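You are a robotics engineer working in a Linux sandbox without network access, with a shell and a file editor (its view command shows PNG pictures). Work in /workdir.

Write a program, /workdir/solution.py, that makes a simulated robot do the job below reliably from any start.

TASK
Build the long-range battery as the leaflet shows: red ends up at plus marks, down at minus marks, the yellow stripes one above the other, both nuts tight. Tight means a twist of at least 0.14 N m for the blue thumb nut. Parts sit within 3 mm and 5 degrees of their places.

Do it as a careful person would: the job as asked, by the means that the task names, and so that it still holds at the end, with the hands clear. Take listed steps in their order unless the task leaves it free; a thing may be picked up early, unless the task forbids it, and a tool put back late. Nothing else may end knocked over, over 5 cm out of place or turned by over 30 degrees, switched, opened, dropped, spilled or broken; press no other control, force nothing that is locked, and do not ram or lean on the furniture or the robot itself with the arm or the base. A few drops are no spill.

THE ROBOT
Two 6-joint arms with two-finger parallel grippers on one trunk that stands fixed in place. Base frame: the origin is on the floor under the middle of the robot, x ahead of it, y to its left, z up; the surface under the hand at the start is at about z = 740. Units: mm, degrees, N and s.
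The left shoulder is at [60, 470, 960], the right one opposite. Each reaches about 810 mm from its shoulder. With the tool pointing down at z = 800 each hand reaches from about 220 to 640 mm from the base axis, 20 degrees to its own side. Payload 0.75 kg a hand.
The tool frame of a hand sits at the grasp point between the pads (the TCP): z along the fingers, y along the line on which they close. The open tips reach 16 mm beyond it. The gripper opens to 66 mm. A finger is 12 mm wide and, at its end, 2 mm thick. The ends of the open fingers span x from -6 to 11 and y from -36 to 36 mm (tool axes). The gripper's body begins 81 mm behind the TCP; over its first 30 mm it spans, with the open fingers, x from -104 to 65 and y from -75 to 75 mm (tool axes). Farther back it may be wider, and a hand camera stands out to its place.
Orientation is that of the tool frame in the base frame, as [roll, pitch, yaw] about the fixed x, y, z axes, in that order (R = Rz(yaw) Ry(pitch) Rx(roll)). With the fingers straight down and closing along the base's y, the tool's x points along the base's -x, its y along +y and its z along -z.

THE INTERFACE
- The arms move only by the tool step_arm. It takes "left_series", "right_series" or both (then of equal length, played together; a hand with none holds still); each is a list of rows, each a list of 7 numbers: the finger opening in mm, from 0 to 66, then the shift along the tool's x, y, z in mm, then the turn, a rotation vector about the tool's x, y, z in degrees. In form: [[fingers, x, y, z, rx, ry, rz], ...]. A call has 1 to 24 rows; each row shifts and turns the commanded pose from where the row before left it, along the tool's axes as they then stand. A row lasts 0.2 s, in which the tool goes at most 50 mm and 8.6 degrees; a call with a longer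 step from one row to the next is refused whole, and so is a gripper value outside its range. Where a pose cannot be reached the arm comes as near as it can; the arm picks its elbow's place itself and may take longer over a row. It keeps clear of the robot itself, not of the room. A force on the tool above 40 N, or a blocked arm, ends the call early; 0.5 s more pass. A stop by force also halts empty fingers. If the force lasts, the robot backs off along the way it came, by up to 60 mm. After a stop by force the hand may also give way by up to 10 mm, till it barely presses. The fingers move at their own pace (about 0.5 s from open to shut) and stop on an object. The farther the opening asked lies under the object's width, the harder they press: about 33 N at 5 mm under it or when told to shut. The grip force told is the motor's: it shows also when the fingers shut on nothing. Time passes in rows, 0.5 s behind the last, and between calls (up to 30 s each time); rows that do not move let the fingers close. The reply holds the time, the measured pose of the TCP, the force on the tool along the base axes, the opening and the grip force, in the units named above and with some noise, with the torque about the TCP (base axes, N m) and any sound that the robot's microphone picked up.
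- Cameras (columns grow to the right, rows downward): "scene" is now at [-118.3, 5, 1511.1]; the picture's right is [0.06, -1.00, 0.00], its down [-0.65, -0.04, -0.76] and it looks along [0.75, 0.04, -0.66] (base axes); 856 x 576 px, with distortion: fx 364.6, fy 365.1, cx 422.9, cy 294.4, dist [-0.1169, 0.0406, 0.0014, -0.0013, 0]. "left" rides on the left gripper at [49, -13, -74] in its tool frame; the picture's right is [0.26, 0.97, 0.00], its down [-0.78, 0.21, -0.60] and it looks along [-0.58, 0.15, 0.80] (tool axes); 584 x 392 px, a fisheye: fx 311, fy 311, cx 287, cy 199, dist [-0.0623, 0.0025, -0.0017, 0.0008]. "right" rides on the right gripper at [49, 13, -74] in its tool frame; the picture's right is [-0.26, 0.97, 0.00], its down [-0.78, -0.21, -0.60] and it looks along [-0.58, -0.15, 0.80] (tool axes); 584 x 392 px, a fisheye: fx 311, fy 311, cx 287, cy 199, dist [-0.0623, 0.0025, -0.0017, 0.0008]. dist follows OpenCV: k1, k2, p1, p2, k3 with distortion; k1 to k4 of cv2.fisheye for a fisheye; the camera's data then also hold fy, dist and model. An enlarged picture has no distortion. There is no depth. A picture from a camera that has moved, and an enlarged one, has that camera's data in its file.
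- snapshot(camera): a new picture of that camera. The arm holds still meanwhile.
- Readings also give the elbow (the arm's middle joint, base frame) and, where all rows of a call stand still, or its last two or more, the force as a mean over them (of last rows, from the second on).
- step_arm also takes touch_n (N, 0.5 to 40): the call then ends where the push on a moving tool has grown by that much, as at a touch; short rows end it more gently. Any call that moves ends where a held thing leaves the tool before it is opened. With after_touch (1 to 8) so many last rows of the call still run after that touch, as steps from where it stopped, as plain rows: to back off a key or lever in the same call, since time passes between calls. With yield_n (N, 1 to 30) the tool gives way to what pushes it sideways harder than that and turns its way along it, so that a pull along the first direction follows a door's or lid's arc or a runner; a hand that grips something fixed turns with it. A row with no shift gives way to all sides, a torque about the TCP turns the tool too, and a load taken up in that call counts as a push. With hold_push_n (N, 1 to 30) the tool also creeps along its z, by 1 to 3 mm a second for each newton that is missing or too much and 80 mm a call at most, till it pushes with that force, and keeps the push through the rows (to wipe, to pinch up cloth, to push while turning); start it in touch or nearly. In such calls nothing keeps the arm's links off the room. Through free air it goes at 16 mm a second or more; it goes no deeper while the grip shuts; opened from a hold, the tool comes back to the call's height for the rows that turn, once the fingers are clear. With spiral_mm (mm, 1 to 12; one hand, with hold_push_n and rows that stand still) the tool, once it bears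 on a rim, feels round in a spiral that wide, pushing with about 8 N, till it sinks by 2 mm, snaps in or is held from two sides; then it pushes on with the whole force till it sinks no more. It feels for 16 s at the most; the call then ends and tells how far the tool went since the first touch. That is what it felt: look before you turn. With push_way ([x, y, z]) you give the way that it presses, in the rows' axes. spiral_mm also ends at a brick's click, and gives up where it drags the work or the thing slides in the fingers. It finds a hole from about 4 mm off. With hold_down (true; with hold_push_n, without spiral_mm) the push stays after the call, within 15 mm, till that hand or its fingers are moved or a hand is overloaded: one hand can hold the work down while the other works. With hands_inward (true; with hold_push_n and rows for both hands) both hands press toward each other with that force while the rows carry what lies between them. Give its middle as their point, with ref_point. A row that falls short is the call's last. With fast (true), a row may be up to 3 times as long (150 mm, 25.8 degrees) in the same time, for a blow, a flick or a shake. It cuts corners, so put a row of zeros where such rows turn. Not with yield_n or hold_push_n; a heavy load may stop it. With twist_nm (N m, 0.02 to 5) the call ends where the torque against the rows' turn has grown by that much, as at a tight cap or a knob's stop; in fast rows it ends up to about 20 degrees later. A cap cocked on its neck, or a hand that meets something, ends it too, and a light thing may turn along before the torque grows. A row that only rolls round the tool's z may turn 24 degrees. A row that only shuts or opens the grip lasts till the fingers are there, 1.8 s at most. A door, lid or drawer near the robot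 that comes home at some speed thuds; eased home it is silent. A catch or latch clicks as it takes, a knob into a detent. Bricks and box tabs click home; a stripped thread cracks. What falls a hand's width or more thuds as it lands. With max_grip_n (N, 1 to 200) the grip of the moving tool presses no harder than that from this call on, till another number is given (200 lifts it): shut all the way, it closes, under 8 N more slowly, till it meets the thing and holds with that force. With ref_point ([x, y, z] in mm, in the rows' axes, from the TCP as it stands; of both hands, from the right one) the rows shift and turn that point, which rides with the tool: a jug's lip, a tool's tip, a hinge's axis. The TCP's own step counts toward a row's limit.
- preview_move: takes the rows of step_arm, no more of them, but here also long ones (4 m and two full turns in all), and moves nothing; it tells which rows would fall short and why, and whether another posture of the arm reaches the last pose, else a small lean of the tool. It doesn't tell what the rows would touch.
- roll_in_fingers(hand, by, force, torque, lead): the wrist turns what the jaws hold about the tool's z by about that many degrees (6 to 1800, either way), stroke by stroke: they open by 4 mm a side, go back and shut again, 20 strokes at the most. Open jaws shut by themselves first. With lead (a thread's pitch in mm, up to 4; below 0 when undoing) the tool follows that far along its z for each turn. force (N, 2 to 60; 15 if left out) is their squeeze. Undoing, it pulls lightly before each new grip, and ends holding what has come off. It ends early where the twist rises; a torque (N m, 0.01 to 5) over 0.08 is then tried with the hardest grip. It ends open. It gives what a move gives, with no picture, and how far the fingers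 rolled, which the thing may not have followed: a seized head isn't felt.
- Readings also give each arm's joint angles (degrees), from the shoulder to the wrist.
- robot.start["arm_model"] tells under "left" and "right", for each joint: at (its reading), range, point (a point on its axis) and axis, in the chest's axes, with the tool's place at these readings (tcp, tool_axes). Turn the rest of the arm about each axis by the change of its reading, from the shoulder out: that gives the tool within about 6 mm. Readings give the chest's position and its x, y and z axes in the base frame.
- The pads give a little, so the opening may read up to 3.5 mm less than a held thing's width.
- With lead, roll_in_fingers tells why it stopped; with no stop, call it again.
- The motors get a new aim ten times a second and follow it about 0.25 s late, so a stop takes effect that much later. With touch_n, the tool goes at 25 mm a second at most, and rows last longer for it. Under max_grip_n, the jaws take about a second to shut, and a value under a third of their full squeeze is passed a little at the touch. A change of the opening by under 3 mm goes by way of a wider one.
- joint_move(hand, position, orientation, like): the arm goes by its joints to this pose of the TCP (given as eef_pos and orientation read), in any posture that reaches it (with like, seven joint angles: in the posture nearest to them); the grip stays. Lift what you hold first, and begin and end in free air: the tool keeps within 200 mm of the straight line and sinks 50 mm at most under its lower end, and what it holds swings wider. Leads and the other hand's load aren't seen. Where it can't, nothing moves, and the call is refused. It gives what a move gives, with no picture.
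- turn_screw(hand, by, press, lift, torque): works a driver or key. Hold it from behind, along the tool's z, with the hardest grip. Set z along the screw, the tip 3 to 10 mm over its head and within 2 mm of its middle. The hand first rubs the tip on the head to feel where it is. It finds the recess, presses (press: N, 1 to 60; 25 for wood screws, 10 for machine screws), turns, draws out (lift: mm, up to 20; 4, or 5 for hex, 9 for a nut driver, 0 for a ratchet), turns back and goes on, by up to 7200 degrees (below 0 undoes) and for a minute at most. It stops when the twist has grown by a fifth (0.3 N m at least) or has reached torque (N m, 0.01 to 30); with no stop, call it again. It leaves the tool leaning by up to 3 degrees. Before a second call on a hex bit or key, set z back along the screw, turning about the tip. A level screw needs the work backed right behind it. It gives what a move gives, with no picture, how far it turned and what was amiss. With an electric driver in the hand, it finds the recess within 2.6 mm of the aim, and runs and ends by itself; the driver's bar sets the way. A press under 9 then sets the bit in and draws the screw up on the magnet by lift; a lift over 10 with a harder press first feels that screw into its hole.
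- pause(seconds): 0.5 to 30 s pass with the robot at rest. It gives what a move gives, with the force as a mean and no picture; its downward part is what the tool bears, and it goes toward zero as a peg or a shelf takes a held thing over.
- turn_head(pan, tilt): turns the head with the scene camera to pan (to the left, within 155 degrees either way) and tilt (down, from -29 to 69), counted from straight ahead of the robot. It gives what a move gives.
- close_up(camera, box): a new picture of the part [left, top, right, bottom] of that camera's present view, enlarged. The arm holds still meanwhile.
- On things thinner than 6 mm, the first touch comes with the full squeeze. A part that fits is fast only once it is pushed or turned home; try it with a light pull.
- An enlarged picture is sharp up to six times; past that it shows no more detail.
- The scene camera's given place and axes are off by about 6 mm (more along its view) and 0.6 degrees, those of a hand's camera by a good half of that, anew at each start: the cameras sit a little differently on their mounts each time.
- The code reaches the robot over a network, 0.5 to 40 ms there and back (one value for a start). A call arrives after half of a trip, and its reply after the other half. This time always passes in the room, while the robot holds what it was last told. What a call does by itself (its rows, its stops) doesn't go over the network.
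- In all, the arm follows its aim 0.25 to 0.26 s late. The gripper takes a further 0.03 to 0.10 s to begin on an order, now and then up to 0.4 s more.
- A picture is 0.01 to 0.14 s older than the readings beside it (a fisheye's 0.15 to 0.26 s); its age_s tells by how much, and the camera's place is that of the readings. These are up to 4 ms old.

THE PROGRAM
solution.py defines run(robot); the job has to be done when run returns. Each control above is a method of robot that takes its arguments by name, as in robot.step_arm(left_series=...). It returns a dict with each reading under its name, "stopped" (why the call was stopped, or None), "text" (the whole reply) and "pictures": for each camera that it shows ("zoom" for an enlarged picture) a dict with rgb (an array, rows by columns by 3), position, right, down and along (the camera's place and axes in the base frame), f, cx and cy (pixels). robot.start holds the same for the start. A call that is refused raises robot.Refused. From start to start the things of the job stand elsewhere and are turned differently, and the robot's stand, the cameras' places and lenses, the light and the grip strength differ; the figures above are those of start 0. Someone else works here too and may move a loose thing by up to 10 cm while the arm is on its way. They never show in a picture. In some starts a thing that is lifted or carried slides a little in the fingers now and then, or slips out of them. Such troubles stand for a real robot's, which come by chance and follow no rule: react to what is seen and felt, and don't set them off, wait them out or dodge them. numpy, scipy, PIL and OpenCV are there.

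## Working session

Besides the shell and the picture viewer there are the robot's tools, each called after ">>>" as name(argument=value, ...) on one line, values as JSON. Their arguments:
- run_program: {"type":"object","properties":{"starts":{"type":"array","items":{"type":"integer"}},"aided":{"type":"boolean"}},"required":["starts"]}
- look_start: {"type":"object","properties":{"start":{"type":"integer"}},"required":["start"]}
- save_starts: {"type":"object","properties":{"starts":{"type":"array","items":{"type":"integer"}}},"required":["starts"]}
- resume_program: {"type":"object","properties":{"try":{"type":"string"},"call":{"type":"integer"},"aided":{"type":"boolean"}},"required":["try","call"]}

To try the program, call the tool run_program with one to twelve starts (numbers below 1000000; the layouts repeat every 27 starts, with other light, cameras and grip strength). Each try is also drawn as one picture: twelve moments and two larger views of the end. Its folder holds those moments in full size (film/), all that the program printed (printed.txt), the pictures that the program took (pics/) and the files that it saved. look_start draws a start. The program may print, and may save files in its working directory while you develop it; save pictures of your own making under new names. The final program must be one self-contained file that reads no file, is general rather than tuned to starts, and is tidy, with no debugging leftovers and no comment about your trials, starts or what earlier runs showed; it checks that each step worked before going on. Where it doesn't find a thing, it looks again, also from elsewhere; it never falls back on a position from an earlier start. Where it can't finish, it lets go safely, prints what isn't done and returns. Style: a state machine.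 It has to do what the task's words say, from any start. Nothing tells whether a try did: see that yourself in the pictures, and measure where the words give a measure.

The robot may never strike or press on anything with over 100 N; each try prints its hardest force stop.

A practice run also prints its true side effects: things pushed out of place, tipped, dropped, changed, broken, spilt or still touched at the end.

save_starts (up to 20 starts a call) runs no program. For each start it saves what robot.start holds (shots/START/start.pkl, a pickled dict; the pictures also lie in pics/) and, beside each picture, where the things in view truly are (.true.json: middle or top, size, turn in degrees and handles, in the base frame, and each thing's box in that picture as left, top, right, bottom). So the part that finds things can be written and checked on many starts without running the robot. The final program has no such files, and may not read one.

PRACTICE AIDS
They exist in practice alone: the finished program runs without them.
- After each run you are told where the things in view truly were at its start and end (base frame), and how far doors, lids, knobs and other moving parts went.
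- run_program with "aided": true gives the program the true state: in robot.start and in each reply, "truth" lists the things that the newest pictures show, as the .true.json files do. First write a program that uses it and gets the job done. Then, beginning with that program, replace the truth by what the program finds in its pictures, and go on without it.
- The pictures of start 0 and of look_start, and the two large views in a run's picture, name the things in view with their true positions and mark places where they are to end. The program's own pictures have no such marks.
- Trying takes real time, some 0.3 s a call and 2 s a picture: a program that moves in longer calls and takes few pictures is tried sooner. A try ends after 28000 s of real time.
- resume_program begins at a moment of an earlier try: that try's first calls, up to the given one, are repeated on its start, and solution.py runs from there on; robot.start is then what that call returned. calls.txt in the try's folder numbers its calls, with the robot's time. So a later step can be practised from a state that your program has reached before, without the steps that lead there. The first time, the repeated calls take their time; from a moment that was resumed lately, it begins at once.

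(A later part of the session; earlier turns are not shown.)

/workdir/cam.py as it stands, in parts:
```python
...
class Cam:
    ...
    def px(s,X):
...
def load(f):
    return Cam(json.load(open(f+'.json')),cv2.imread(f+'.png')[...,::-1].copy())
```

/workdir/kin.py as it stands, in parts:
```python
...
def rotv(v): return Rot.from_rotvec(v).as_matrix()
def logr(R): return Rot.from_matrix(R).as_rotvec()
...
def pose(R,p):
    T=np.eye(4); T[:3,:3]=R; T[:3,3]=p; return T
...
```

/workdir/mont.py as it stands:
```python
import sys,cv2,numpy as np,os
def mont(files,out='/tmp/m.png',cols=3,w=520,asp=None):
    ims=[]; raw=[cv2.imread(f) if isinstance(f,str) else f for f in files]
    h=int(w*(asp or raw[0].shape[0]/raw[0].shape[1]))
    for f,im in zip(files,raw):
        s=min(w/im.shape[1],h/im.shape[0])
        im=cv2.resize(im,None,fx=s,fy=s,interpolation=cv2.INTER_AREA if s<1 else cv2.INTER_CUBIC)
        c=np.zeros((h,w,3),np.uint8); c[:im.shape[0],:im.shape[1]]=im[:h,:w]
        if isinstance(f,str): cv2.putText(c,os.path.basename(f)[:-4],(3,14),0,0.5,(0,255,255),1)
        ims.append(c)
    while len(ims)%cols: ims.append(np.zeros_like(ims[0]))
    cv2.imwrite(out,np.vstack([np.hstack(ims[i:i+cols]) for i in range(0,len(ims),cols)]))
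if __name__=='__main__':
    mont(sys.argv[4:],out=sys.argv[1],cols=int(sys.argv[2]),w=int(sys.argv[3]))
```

View /tmp/m.png

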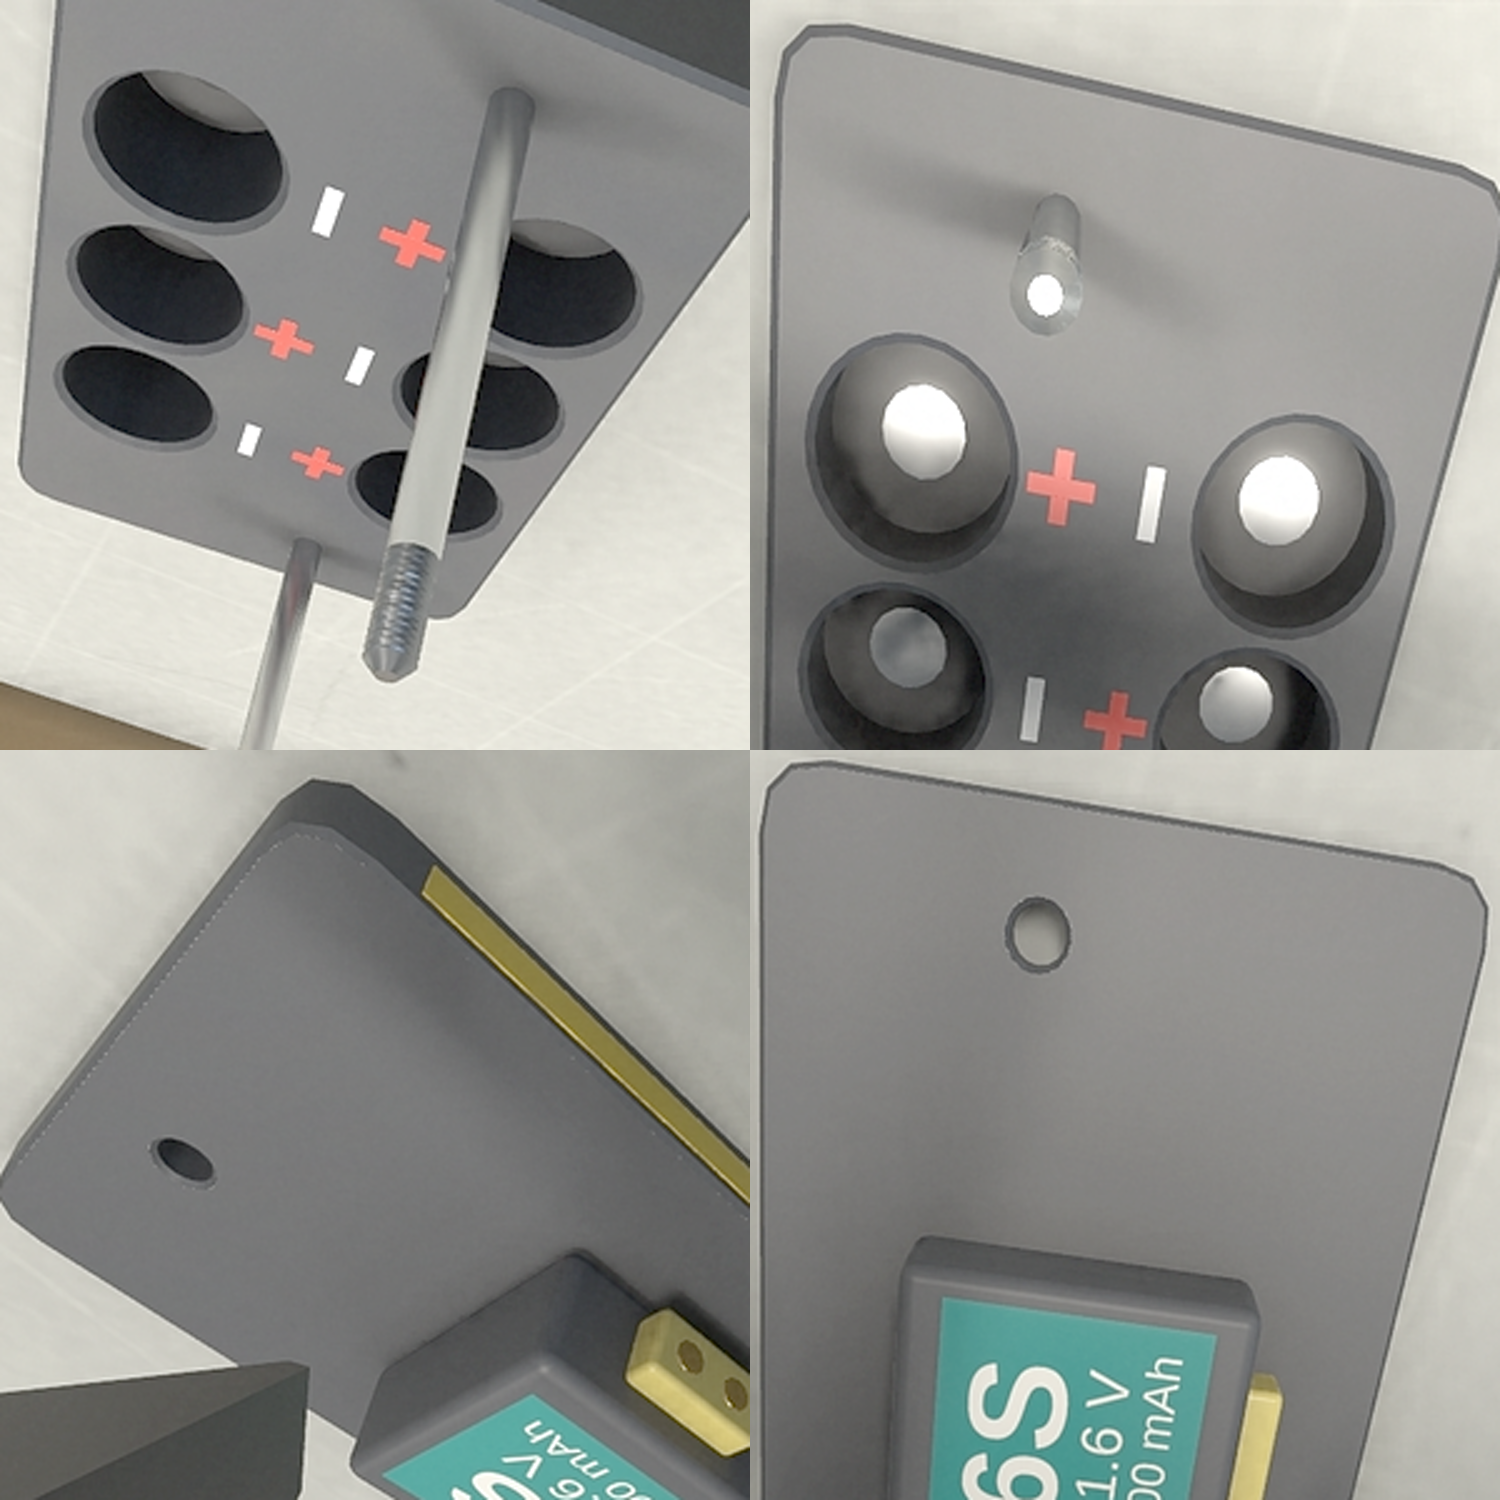

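```bash
cd /workdir; cat > fit0.py <<'EOF'
import numpy as np, cv2
from scipy.spatial import ConvexHull
from cam import *
inv=np.linalg.inv
DARK,LIGHT,RED,TEAL,BLUE,YELLOW=range(6)
TONES=np.array([[-1/3,-1/3,-1/3],[1/3,1/3,1/3],[1,-.5,-.5],[-1,.6,.4],[-.7,-.3,1],[.5,.5,-1]],np.float32)
def app(T,P): return np.asarray(P)@T[:3,:3].T+T[:3,3]
def ring(r,z,x=0,y=0,n=40):
    a=np.arange(n)*2*np.pi/n
    return np.c_[x+r*np.cos(a),y+r*np.sin(a),np.full(n,z)]
def rrect(a,b,r,z,x=0,y=0,n=4):
    out=[]
    for k,(sx,sy) in enumerate([(1,1),(-1,1),(-1,-1),(1,-1)]):
        t=(k+np.linspace(0,1,n))*np.pi/2
        out.append(np.c_[x+sx*(a-r)+r*np.cos(t),y+sy*(b-r)+r*np.sin(t),np.full(n,z)])
    return np.vstack(out)
def rect(a,b,z,x=0,y=0): return np.array([[x+a,y+b,z],[x-a,y+b,z],[x-a,y-b,z],[x+a,y-b,z]],float)
def cross(a,b,z,x,y):
    q=np.array([[a,b],[b,b],[b,a]]); out=[]
    for k in range(4):
        out.append(q); q=np.c_[-q[:,1],q[:,0]]
    p=np.vstack(out); return np.c_[p+[x,y],np.full(12,z)]
def planes(V):
    E=ConvexHull(V).equations
    return E[np.unique(E.round(3),axis=0,return_index=True)[1]]
def hidden(P,eye,E,margin=0.25):
    a=E[:,:3]@eye+E[:,3]+margin; b=P@E[:,:3].T+E[:,3]+margin
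    with np.errstate(divide='ignore',invalid='ignore'): t=a/(a-b)
    lo=np.where((a>0)&(b<=0),t,0).max(1); hi=np.where((a<=0)&(b>0),t,1).min(1)
    return (lo<hi)&~((a>0)&(b>0)).any(1)
def samples(parts,Tco,f,step=5):
    """parts: (kind, verts, tone). returns (part idx, i, j, t)"""
    eye=inv(Tco)[:3,3]; out=[]
    for k,(kind,V,tone) in enumerate(parts):
        X=app(Tco,V); uv=X[:,:2]/X[:,2:]*f
        if kind=='solid':
            idx=cv2.convexHull(uv.astype(np.float32),returnPoints=False).ravel()
        else: idx=np.arange(len(V))
        a=uv[idx]; b=np.roll(a,-1,0)
        if (a[:,0]*b[:,1]-a[:,1]*b[:,0]).sum()<0:
            idx=idx[::-1]; a=uv[idx]; b=np.roll(a,-1,0)
        elif kind=='loop': continue
        L=np.r_[0,np.cumsum(np.linalg.norm(b-a,axis=1))]
        s=np.arange(step/2,L[-1],step); e=np.searchsorted(L,s)-1; t=(s-L[e])/(L[e+1]-L[e])
        i=idx[e]; j=np.roll(idx,-1)[e]
        t=t/X[j,2]/(t/X[j,2]+(1-t)/X[i,2])
        out.append(np.c_[np.full(len(s),k),i,j,t])
    S=np.vstack(out); P,D=points(parts,S); keep=np.ones(len(S),bool)
    for k,(kind,V,tone) in enumerate(parts):
        if kind=='solid': keep&=~hidden(P,eye,planes(V))|(S[:,0]==k)
    return S[keep]
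def points(parts,S):
    off=np.r_[0,np.cumsum([len(p[1]) for p in parts])]; V=np.vstack([p[1] for p in parts])
    o=off[S[:,0].astype(int)]; A=V[o+S[:,1].astype(int)]; B=V[o+S[:,2].astype(int)]
    D=B-A; return A+D*S[:,3:], D/np.linalg.norm(D,axis=1)[:,None]
def normals(cam,Tco,P,D):
    uv=cam.px(app(Tco,P)); d=cam.px(app(Tco,P+0.01*D))-uv; d/=np.linalg.norm(d,axis=1)[:,None]+1e-12
    return uv,np.c_[-d[:,1],d[:,0]]
def remap(img,uv): return cv2.remap(img,uv[...,0].astype(np.float32),uv[...,1].astype(np.float32),cv2.INTER_LINEAR,borderMode=cv2.BORDER_REPLICATE)
def search(img,uv,n,tone,rng):
    s=np.arange(-rng-2,rng+2.01,0.5)
    c=remap(img,uv[:,None]+n[:,None]*s[None,:,None])
    v=np.einsum('nsk,nk->ns',c,TONES[tone]); lum=c.mean(2)
    g=v[:,4:]-v[:,:-4]; rel=g/(0.5*(lum[:,4:]+lum[:,:-4])+25); s=s[2:-2]
    peak=(g[:,1:-1]>=g[:,2:])&(g[:,1:-1]>g[:,:-2])
    sc=np.where(peak,np.minimum(rel[:,1:-1],0.3)*np.exp(-0.5*(s[1:-1]/rng)**2*2),0)
    k=sc.argmax(1)+1; r=np.arange(len(k)); a,b,c=g[r,k-1],g[r,k],g[r,k+1]
    d=s[k]+0.25*(a-c)/np.minimum(a-2*b+c,-1e-6)
    h,w=img.shape[:2]
    ok=(sc.max(1)>0.03)&(uv[:,0]>2)&(uv[:,1]>2)&(uv[:,0]<w-3)&(uv[:,1]<h-3)
    return np.where(ok,d,0),ok*np.minimum(rel[r,k]/0.12,1).clip(0)
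def coarse(cam,uv,n,tone,rng,st=4):
    im=cv2.GaussianBlur(cam.rgb.astype(np.float32),(0,0),st*0.7)
    lum=im.mean(2)+25; gx=cv2.Sobel(im,cv2.CV_32F,1,0)/8/lum[...,None]; gy=cv2.Sobel(im,cv2.CV_32F,0,1)/8/lum[...,None]
    g=np.arange(-rng,rng+1,st); sh=np.stack(np.meshgrid(g,g),-1).reshape(-1,2)
    p=np.rint(uv[None]+sh[:,None]).astype(int); h,w=lum.shape
    ok=(p[...,0]>=0)&(p[...,1]>=0)&(p[...,0]<w)&(p[...,1]<h); x=p[...,0].clip(0,w-1); y=p[...,1].clip(0,h-1)
    G=np.einsum('snk,nk->sn',gx[y,x],TONES[tone]*n[:,:1])+np.einsum('snk,nk->sn',gy[y,x],TONES[tone]*n[:,1:])
    sc=(np.tanh(G*st*8)*ok).mean(1); return sh[sc.argmax()],sc.max()
def move(T,x): return T@pose(rotv(x[:3]),x[3:])
def fit(cam,parts,Tco,rngs=(20,12,8,5,3,2),sig=(.1,.1,.1,30,30,30),rough=0):
    img=cv2.GaussianBlur(cam.rgb.astype(np.float32),(0,0),0.7); tones=np.array([p[2] for p in parts])
    if rough:
        S=samples(parts,Tco,cam.f[0],10); P,D=points(parts,S); uv,n=normals(cam,Tco,P,D)
        sh,sc=coarse(cam,uv,n,tones[S[:,0].astype(int)],rough)
        Tco=Tco.copy(); Tco[:2,3]+=sh/cam.f*Tco[2,3]
    T0=Tco.copy(); x=np.zeros(6); W=np.diag(1/np.array(sig)**2)
    for rng in rngs:
        T=move(T0,x); S=samples(parts,T,cam.f[0]); P,D=points(parts,S); uv,n=normals(cam,T,P,D)
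        d,w=search(img,uv,n,tones[S[:,0].astype(int)],rng); tgt=uv+n*d[:,None]
        for it in range(4):
            res=lambda x:((cam.px(app(move(T0,x),P))-tgt)*n).sum(1)
            r=res(x); J=np.stack([(res(x+e*1e-4)-r)/1e-4 for e in np.eye(6)],1)
            c=max(0.5,rng/4*0.8**it); ww=w/(1+(r/c)**2)**2/c**2/4
            x=x-np.linalg.solve(J.T@(J*ww[:,None])+W,J.T@(ww*r)+W@x)
    return move(T0,x),dict(S=S,tgt=tgt,n=n,w=w,r=res(x),uv=uv)
def draw(cam,info,k=1):
    im=cv2.resize((255*(cam.rgb[...,::-1]/255.)**0.7).astype(np.uint8),None,fx=k,fy=k,interpolation=cv2.INTER_CUBIC)
    for p,w,r in zip(info['uv'],info['w'],info['r']):
        cv2.circle(im,(int((p[0]+.5)*k),int((p[1]+.5)*k)),1,(0,255,0) if w>0 and abs(r)<0.8 else (0,0,255),-1)
    return im
HP=dict(h=18,ch=1,px=24,py=19,rs=11,zs=0.8,mx=24,my=5,ma=3.5,mb=0.9,mc=3.5,md=1,sx=50,sy=10,sr=2.5,sh=87,cr=6,b=38)
def holder(p):
    h=p['h']; c=p['ch']; b=p['b']
    parts=[('solid',np.vstack([rrect(61,b,p['cr'],0),rrect(61,b,p['cr'],h-c),rrect(61-c,b-c,p['cr']-c,h)]),DARK)]
    for i in (-1,0,1):
        for j in (-1,1):
            parts.append(('loop',ring(p['rs'],h-p['zs']*0.25,i*p['px'],j*p['py']),DARK))
            if (i!=0)==(j>0): parts.append(('loop',cross(p['ma'],p['mb'],h,i*p['mx'],j*p['my']),RED))
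            else: parts.append(('loop',rect(p['mc'],p['md'],h,i*p['mx'],j*p['my']),LIGHT))
    for i in (-1,1):
        parts.append(('solid',np.vstack([ring(p['sr'],h,i*p['sx'],p['sy'],16),ring(p['sr'],p['sh']-1.5,i*p['sx'],p['sy'],16),ring(1.2,p['sh'],i*p['sx'],p['sy'],16)]),DARK))
    return parts
LP=dict(h=6,ch=.5,hx=50,hy=10,hr=3,la=12,lb=13,ly=0,lz=22,ba=16,bb=18,by=0,cr=6,b=38)
def lid(p):
    h=p['h']; c=p['ch']; b=p['b']
    parts=[('solid',np.vstack([rrect(61,b,p['cr'],0),rrect(61,b,p['cr'],h-c),rrect(61-c,b-c,p['cr']-c,h)]),DARK)]
    for i in (-1,1): parts.append(('loop',ring(p['hr'],h,i*p['hx'],p['hy']),DARK))
    parts.append(('loop',rect(p['la'],p['lb'],p['lz'],0,p['ly']),TEAL))
    parts.append(('solid',np.vstack([rrect(p['ba'],p['bb'],2,h,0,p['by']),rrect(p['ba'],p['bb'],2,p['lz']-2,0,p['by']),rrect(p['ba']-.6,p['bb']-.6,1.4,p['lz']-.6,0,p['by']),rrect(p['ba']-2,p['bb']-2,.1,p['lz'],0,p['by'])]),DARK))
    return parts
def flat(x,y,yaw,z=740): return pose(rotv([0,0,np.radians(yaw)]),[x,y,z])
EOF
cat > t1.py <<'EOF'
from fit0 import *
from mont import mont
np.set_printoptions(precision=2,suppress=True,linewidth=200)
ims=[]
for names,parts,W in (([5,10,15,19,24,29,34,42],holder(HP),flat(396,113,9)),([48,54,60,66,72,78],lid(LP),flat(544,457,-78))):
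  for i in names:
    c=load(f'runs/004_start5/pics/{i:03d}_zoom')
    T,info=fit(c,parts,inv(c.T)@W,rough=80)
    Tc=W@inv(T)
    print(i,'drot',np.degrees(logr(Tc[:3,:3]@c.T[:3,:3].T)),'dp',Tc[:3,3]-c.T[:3,3],(np.abs(info['r'])<.8).mean())
    ims.append(draw(c,info))
mont(ims,cols=4,w=420)
EOF
time python3 t1.py
```

```text
5 drot [-1.76  0.75  4.22] dp [-5.3  -7.17  1.95] 0.7480916030534351
10 drot [0.57 1.42 1.27] dp [ -4.29 -11.85   3.66] 0.7964860907759883
15 drot [ 3.01 -0.13  4.67] dp [ 17.81 -13.68   5.86] 0.7180616740088106
19 drot [-3.52  1.14  4.4 ] dp [-0.46 -2.17  5.77] 0.8054298642533937
24 drot [-3.32  1.77  4.52] dp [ 4.52 -0.72  4.17] 0.8164464023494861
29 drot [-4.21  1.21  4.43] dp [1.39 7.93 0.36] 0.8059071729957806
34 drot [-2.91  1.84  3.19] dp [4.49 8.2  0.81] 0.7788595271210014
42 drot [-3.29  1.96  2.82] dp [-5.42  5.78 -6.67] 0.6902255639097744
48 drot [ 0.23 -3.1   5.85] dp [ -9.   -13.23  -1.27] 0.7659090909090909
54 drot [-4.6   3.28  5.36] dp [15.53  7.23  5.64] 0.8816964285714286
60 drot [1.79 3.97 3.81] dp [12.88 -9.7   8.06] 0.8315565031982942
66 drot [ 0.99 -3.34  3.97] dp [-4.21 -9.08  5.71] 0.74
72 drot [ 1.65 -1.25  5.01] dp [ -1.68 -10.13   2.81] 0.7192513368983957
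78 drot [-1.82 -0.86  3.55] dp [-8.02 -2.03 -8.09] 0.7792553191489362
real	0m2.374s
user	0m2.012s
sys	0m0.325s
```

View /tmp/m.png

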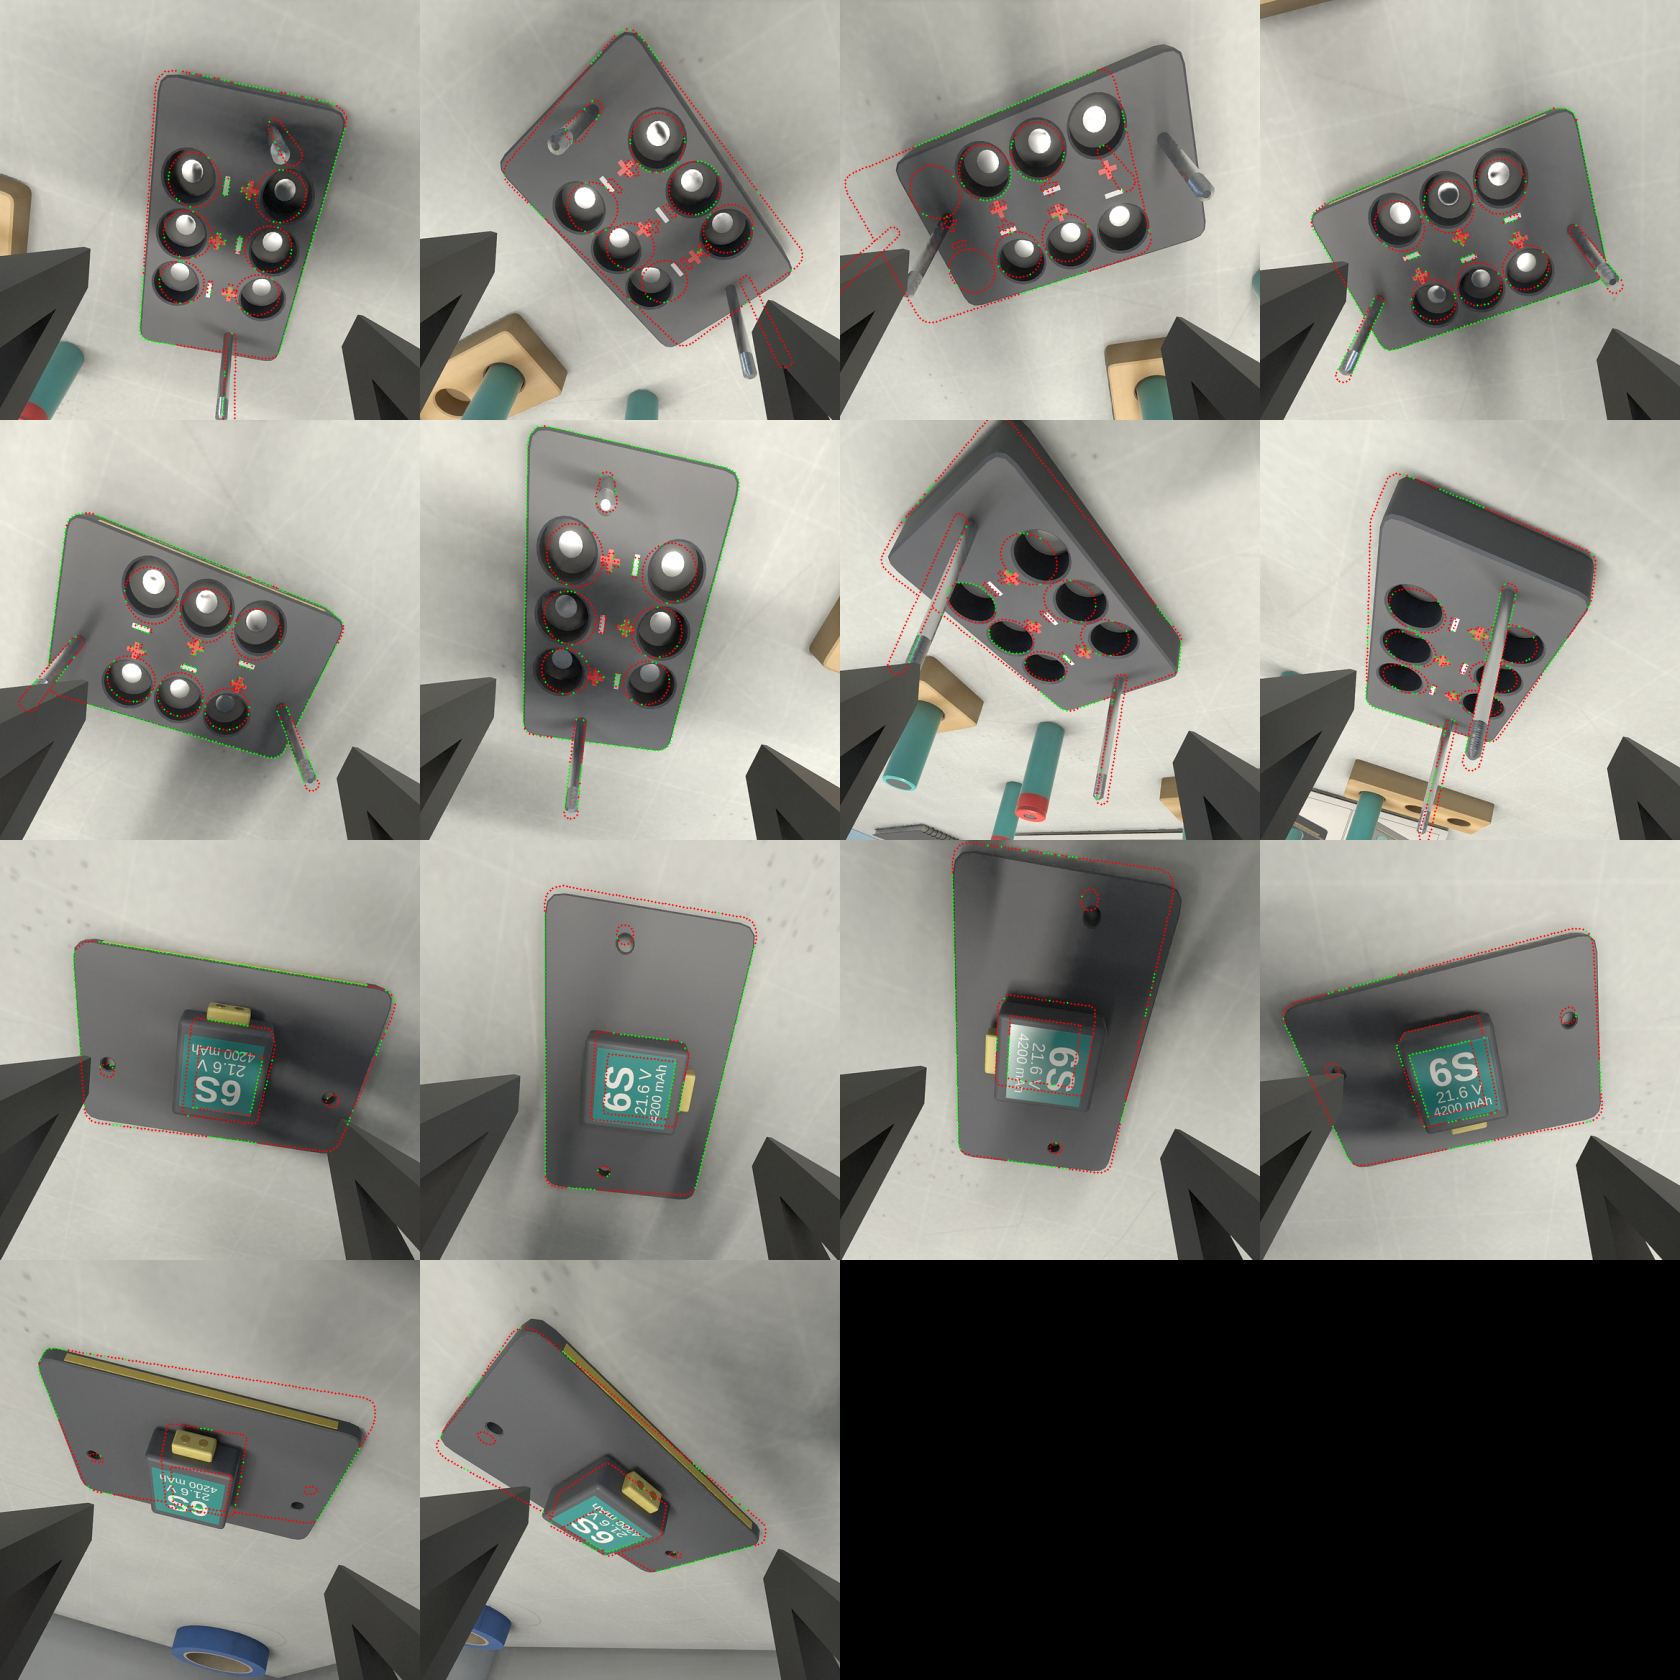

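```bash
cd /workdir; cat > t2.py <<'EOF'
from fit0 import *
from mont import mont
from scipy.optimize import least_squares
import pickle
np.set_printoptions(precision=2,suppress=True,linewidth=200)
def calib(cams,Ts,make,p,free,rngs=(8,5,4,3,2,2),skip=()):
    p=dict(p)
    for rng in rngs:
        parts=make(p); tones=np.array([q[2] for q in parts]); obs=[]
        for c,T in zip(cams,Ts):
            img=cv2.GaussianBlur(c.rgb.astype(np.float32),(0,0),0.7)
            S=samples(parts,T,c.f[0],3); S=S[~np.isin(S[:,0],skip)]; P,D=points(parts,S); uv,n=normals(c,T,P,D)
            d,w=search(img,uv,n,tones[S[:,0].astype(int)],rng); k=w>0
            obs.append((S[k],(uv+n*d[:,None])[k],n[k],np.sqrt(w[k])))
        def res(x):
            q=dict(p); q.update({k:p[k]+v for k,v in zip(free,x)}); parts=make(q); out=[x[:len(free)]*0.3]
            for i,(c,T,(S,t,n,w)) in enumerate(zip(cams,Ts,obs)):
                P,_=points(parts,S); out.append(w*((c.px(app(move(T,x[len(free)+6*i:][:6]*[.01,.01,.01,1,1,1]),P))-t)*n).sum(1))
            return np.concatenate(out)
        r=least_squares(res,np.zeros(len(free)+6*len(cams)),loss='cauchy',f_scale=max(.3,rng/5),max_nfev=15)
        p.update({k:p[k]+v for k,v in zip(free,r.x)}); Ts=[move(T,r.x[len(free)+6*i:][:6]*[.01,.01,.01,1,1,1]) for i,T in enumerate(Ts)]
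    print({k:round(float(v),2) for k,v in p.items()},np.median(np.abs(r.fun)))
    return p,Ts
if __name__=='__main__':
  ims=[]
  for names,make,p,W in (([5,10,15,19,24,29,34,42],holder,dict(HP,py=20,sh=84),flat(396,113,9)),([48,54,60,66,72,78],lid,dict(LP,la=13,lb=14,ba=17,bb=19),flat(544,457,-78))):
    cams=[load(f'runs/004_start5/pics/{i:03d}_zoom') for i in names]; Ts=[]
    for c in cams:
        C=c.T.copy(); C[:3,:3]=rotv(np.radians([-3,1.5,4.4]))@C[:3,:3]
        T,info=fit(c,make(p)[:1],inv(C)@W,rough=120,rngs=(30,30,20,12,8,5,3,2)); Ts.append(T)
    p,Ts=calib(cams,Ts,make,p,[k for k in p if k not in('zs',)])
    for i,c,T in zip(names,cams,Ts):
        T,info=fit(c,make(p),T,rngs=(2,))
        Tc=W@inv(T)
        print(i,'drot',np.degrees(logr(Tc[:3,:3]@c.T[:3,:3].T)),'dp',Tc[:3,3]-c.T[:3,3],(np.abs(info['r'])<.8).mean())
        ims.append(draw(c,info))
  mont(ims,cols=4,w=420)
EOF
time python3 t2.py
```

```text
{'h': 20.19, 'ch': 1.01, 'px': 24.8, 'py': 21.33, 'rs': 11.33, 'zs': 0.8, 'mx': 25.01, 'my': 5.2, 'ma': 3.86, 'mb': 1.06, 'mc': 3.85, 'md': 1.05, 'sx': 49.02, 'sy': 9.02, 'sr': 2.47, 'sh': 87.42, 'cr': 6.22, 'b': 38.02} 0.15989838083475347
5 drot [-3.81  1.81  4.54] dp [-2.8  -0.52  7.36] 0.7963525835866262
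10 drot [-3.58  1.77  4.6 ] dp [-4.53  2.57  4.13] 0.8616262482168331
15 drot [-3.4   1.56  4.52] dp [-2.01  6.33  1.46] 0.8493723849372385
19 drot [-3.84  1.47  4.46] dp [ 0.83 -1.13  8.66] 0.8204747774480712
24 drot [-3.71  1.39  4.39] dp [2.89 0.41 7.27] 0.8376811594202899
29 drot [-3.38  1.34  4.44] dp [1.91 5.08 2.83] 0.8506224066390041
34 drot [-3.58  1.64  5.56] dp [-3.36  5.43  3.25] 0.8171589310829818
42 drot [-3.63  2.78  4.28] dp [-7.18  1.19  1.16] 0.785824345146379
{'h': 6.58, 'ch': 1.1, 'hx': 48.78, 'hy': 7.86, 'hr': 2.93, 'la': 14.96, 'lb': 14.9, 'ly': -0.64, 'lz': 22.6, 'ba': 17.84, 'bb': 19.77, 'by': -0.68, 'cr': 6.26, 'b': 38.04} 0.19277356300181334
48 drot [-3.66 -2.74  5.17] dp [-9.58  0.32  1.97] 0.8676789587852495
54 drot [-3.75 -2.9   5.16] dp [-2.94  2.01  7.49] 0.8948497854077253
60 drot [-1.75 -1.73  4.86] dp [-6.64 -0.1   0.6 ] 0.8209255533199196
66 drot [-3.64 -2.74  5.25] dp [-2.78  7.56  5.91] 0.9216101694915254
72 drot [-4.12 -1.41  5.74] dp [-6.89  2.01  1.14] 0.9658792650918635
78 drot [-4.79 -0.47  4.96] dp [-7.74 -0.74  1.13] 0.926208651399491
real	0m22.485s
user	0m38.378s
sys	0m0.290s
```

View /tmp/m.png

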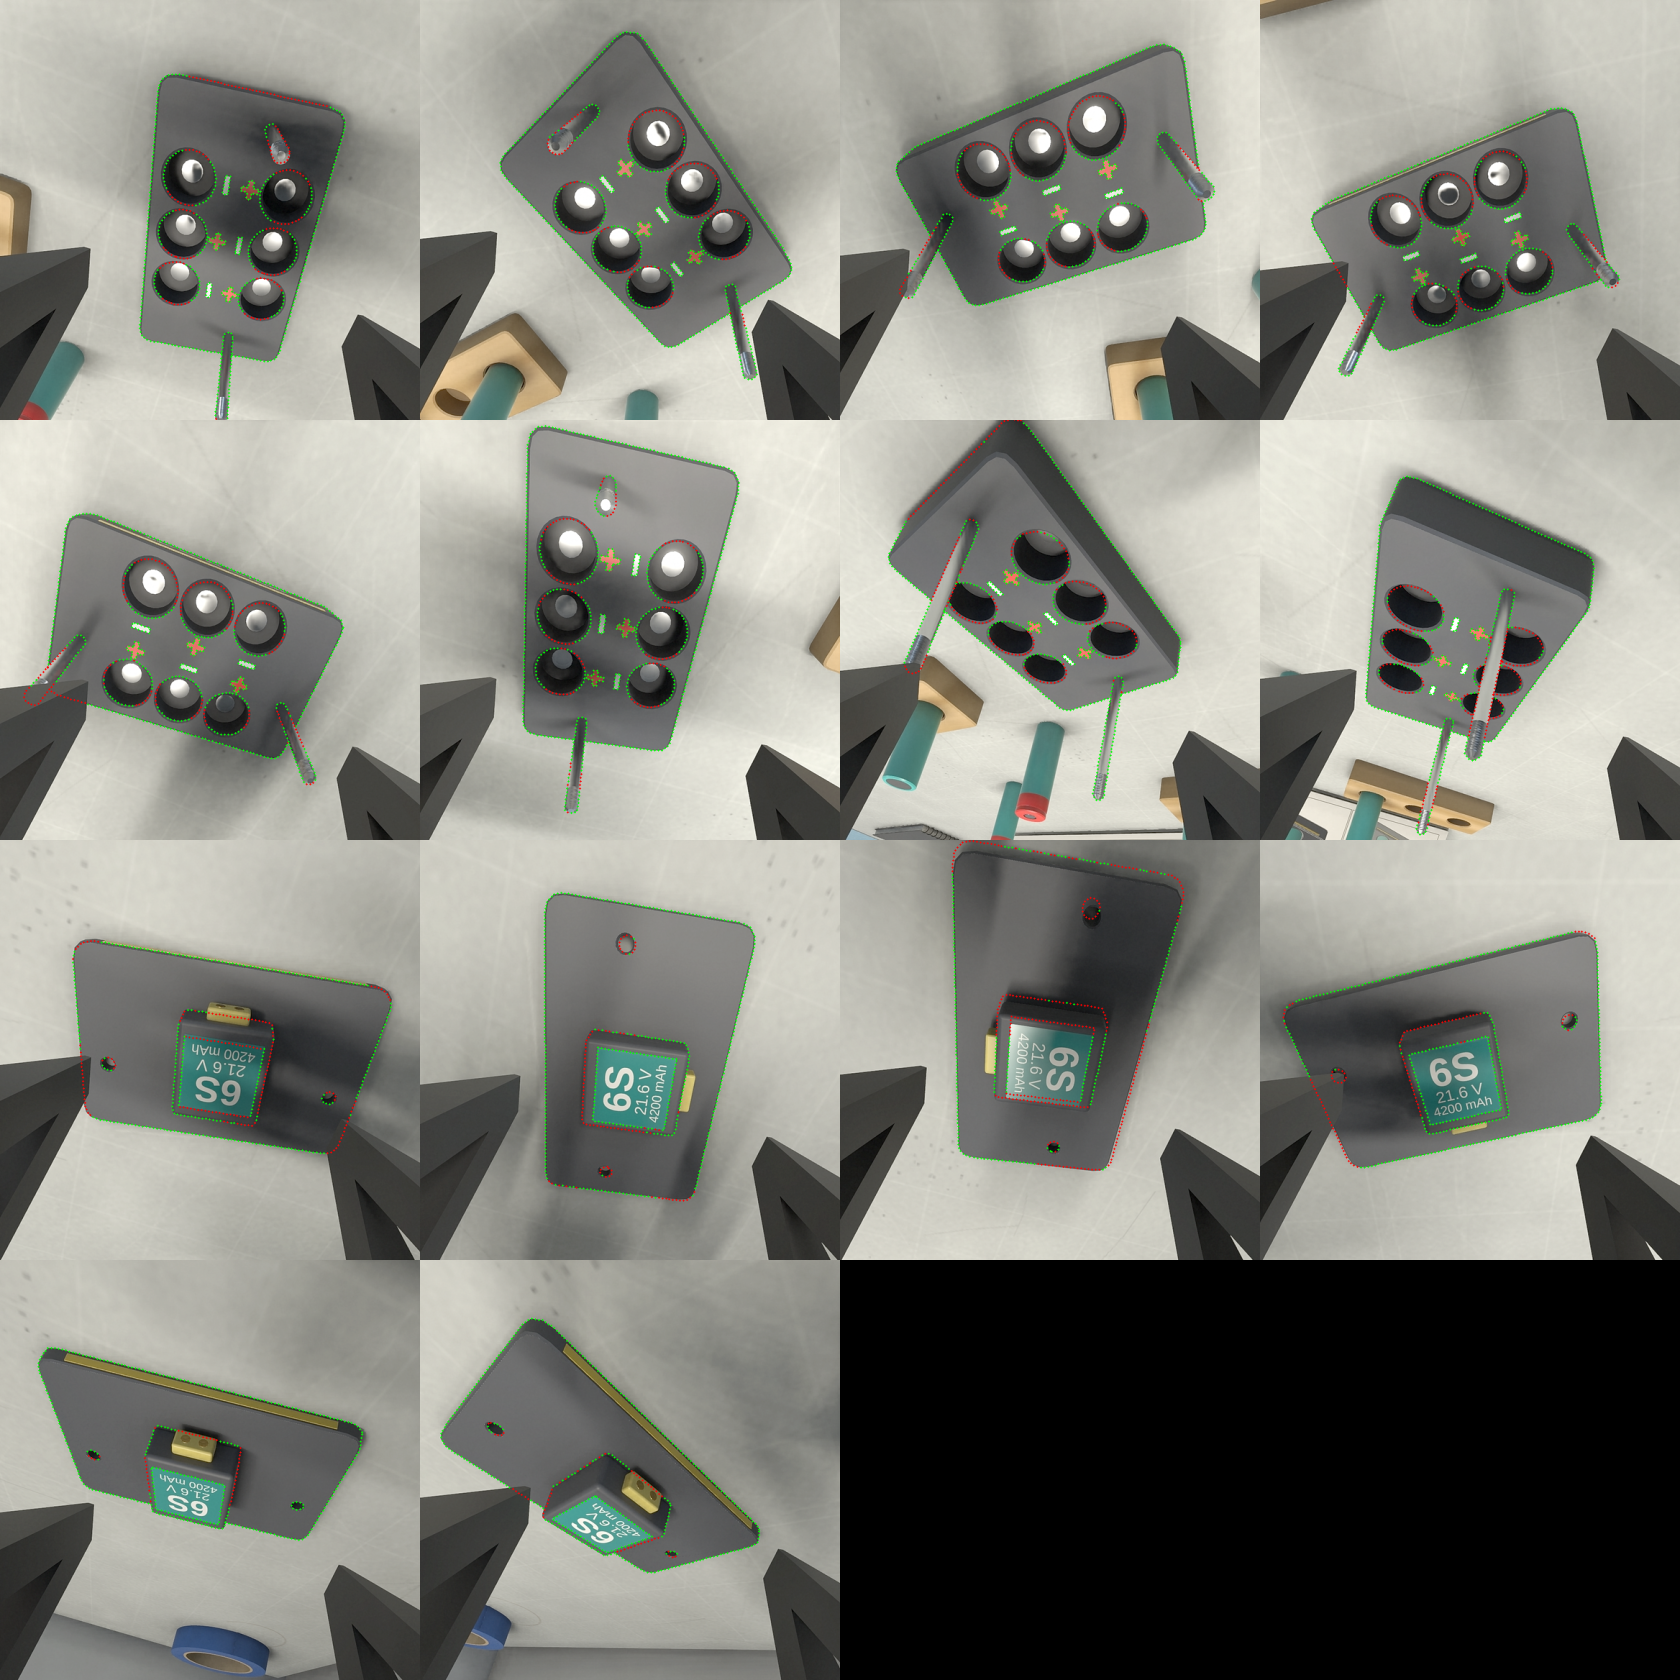

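```bash
cd /workdir; cat > t3.py <<'EOF'
from t2 import *
HP2=dict(h=20,ch=1,px=25,py=21,rs=11,zs=0.8,ro=12,mx=25,my=5.2,ma=3.85,mb=1.05,mc=3.85,md=1.05,mz=20.2,sx=49,sy=9,sr=2.5,sh=87.4,cr=6,b=38,z0=0)
def holder2(p):
    h=p['h']; c=p['ch']; b=p['b']
    parts=[('solid',np.vstack([rrect(61,b,p['cr'],p['z0']),rrect(61,b,p['cr'],h-c),rrect(61-c,b-c,p['cr']-c,h)]),DARK)]
    for i in (-1,0,1):
        for j in (-1,1):
            parts.append(('loop',ring(p['rs'],h-p['zs'],i*p['px'],j*p['py']),DARK))
            if (i!=0)==(j>0): parts.append(('loop',cross(p['ma'],p['mb'],p['mz'],i*p['mx'],j*p['my']),RED))
            else: parts.append(('loop',rect(p['mc'],p['md'],p['mz'],i*p['mx'],j*p['my']),LIGHT))
    for i in (-1,1):
        parts.append(('solid',np.vstack([ring(p['sr'],h,i*p['sx'],p['sy'],16),ring(p['sr'],p['sh']-1.5,i*p['sx'],p['sy'],16),ring(1.2,p['sh'],i*p['sx'],p['sy'],16)]),DARK))
    return parts
LP2=dict(h=6,z0=0.5,ch=.5,hx=49,hy=9,hr=2.9,hz=5.5,la=15,lb=15,ly=0,lz=22.2,ba=18,bb=19,by=0,cr=6,b=38,sa=49,s0=1.5,s1=4.5,sy=38.2)
def lid2(p):
    h=p['h']; c=p['ch']; b=p['b']
    parts=[('solid',np.vstack([rrect(61,b,p['cr'],p['z0']),rrect(61,b,p['cr'],h-c),rrect(61-c,b-c,p['cr']-c,h)]),DARK)]
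    for i in (-1,1): parts.append(('loop',ring(p['hr'],p['hz'],i*p['hx'],p['hy']),DARK))
    parts.append(('loop',rect(p['la'],p['lb'],p['lz'],0,p['ly']),TEAL))
    parts.append(('solid',np.vstack([rrect(p['ba'],p['bb'],2,h,0,p['by']),rrect(p['ba'],p['bb'],2,20,0,p['by']),rrect(p['ba']-.6,p['bb']-.6,1.4,21.4,0,p['by']),rrect(p['ba']-2,p['bb']-2,.1,22,0,p['by'])]),DARK))
    parts.append(('loop',np.array([[p['sa'],-p['sy'],p['s1']],[-p['sa'],-p['sy'],p['s1']],[-p['sa'],-p['sy'],p['s0']],[p['sa'],-p['sy'],p['s0']]]),YELLOW))
    return parts
def rectify(c,T,z,k=7):
    x,y=np.meshgrid(np.arange(-66,66,1/k),np.arange(44,-44,-1/k))
    im=remap(c.rgb,c.px(app(T,np.stack([x,y,x*0+z],-1))))
    return (255*(im[...,::-1]/255.)**0.6).astype(np.uint8)
if __name__=='__main__':
  ims=[]; out={}
  for names,make,p,W,fixed in (([5,10,15,19,24,29,34,42],holder2,HP2,flat(396,113,9),['h']),([48,54,60,66,72,78],lid2,LP2,flat(544,457,-78),['h'])):
    cams=[load(f'runs/004_start5/pics/{i:03d}_zoom') for i in names]; Ts=[]
    for c in cams:
        C=c.T.copy(); C[:3,:3]=rotv(np.radians([-3.6,1.5 if make==holder2 else -2.5,4.8]))@C[:3,:3]
        T,info=fit(c,make(p)[:1],inv(C)@W,rough=120,rngs=(20,12,8),sig=(.01,.01,.01,30,30,30)); T,info=fit(c,make(p),T,rngs=(8,5,3)); Ts.append(T)
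    p,Ts=calib(cams,Ts,make,p,[k for k in p if k not in fixed],rngs=(4,3,2,2,1.5))
    for i,c,T in zip(names,cams,Ts):
        Tc=W@inv(T); out[i]=Tc
        print(i,'drot',np.degrees(logr(Tc[:3,:3]@c.T[:3,:3].T)),'dp',Tc[:3,3]-c.T[:3,3])
        if i in (29,24,54,72): ims.append(rectify(c,T,p['h'],6))
  pickle.dump(out,open('/tmp/poses.pkl','wb'))
  mont(ims,cols=2,w=792)
EOF
time python3 t3.py
```

```text
{'h': 20.0, 'ch': 0.82, 'px': 25.0, 'py': 21.0, 'rs': 11.0, 'zs': 0.8, 'ro': 12.0, 'mx': 25.0, 'my': 5.2, 'ma': 3.86, 'mb': 1.06, 'mc': 3.85, 'md': 1.05, 'mz': 20.3, 'sx': 49.0, 'sy': 9.0, 'sr': 2.47, 'sh': 87.46, 'cr': 6.22, 'b': 38.01, 'z0': 0.06} 0.06706393302571634
5 drot [-4.21  3.24  4.6 ] dp [3.56 1.27 8.2 ]
10 drot [-3.56  1.79  4.6 ] dp [-4.46  2.52  4.13]
15 drot [-3.37  1.56  4.51] dp [-2.01  6.21  1.46]
19 drot [-3.84  1.47  4.45] dp [ 0.83 -1.09  8.67]
24 drot [-3.73  1.39  4.4 ] dp [2.89 0.49 7.26]
29 drot [-3.37  1.34  4.45] dp [1.91 5.05 2.82]
34 drot [-3.49  1.68  5.56] dp [-3.22  5.17  3.52]
42 drot [-3.63  2.82  4.28] dp [-7.03  1.22  1.26]
{'h': 6.0, 'z0': -0.51, 'ch': 1.27, 'hx': 49.0, 'hy': 9.0, 'hr': 2.9, 'hz': 5.5, 'la': 14.95, 'lb': 14.97, 'ly': -0.53, 'lz': 21.88, 'ba': 17.86, 'bb': 19.82, 'by': -0.59, 'cr': 6.45, 'b': 38.08, 'sa': 49.62, 's0': 1.79, 's1': 5.52, 'sy': 39.25} 0.12126987773991868
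48 drot [-3.58 -2.93  5.18] dp [-10.07   0.07   0.9 ]
54 drot [-3.77 -2.69  5.17] dp [-2.29  2.11  6.9 ]
60 drot [-3.21 -2.32  5.16] dp [-8.65  3.94 -0.84]
66 drot [-3.59 -2.66  5.24] dp [-2.5   7.4   5.19]
72 drot [-4.12 -1.39  5.75] dp [-6.71  2.    0.44]
78 drot [-4.64 -2.99  4.6 ] dp [-15.15  -1.25  -4.95]
real	0m15.575s
user	0m25.269s
sys	0m0.352s
```

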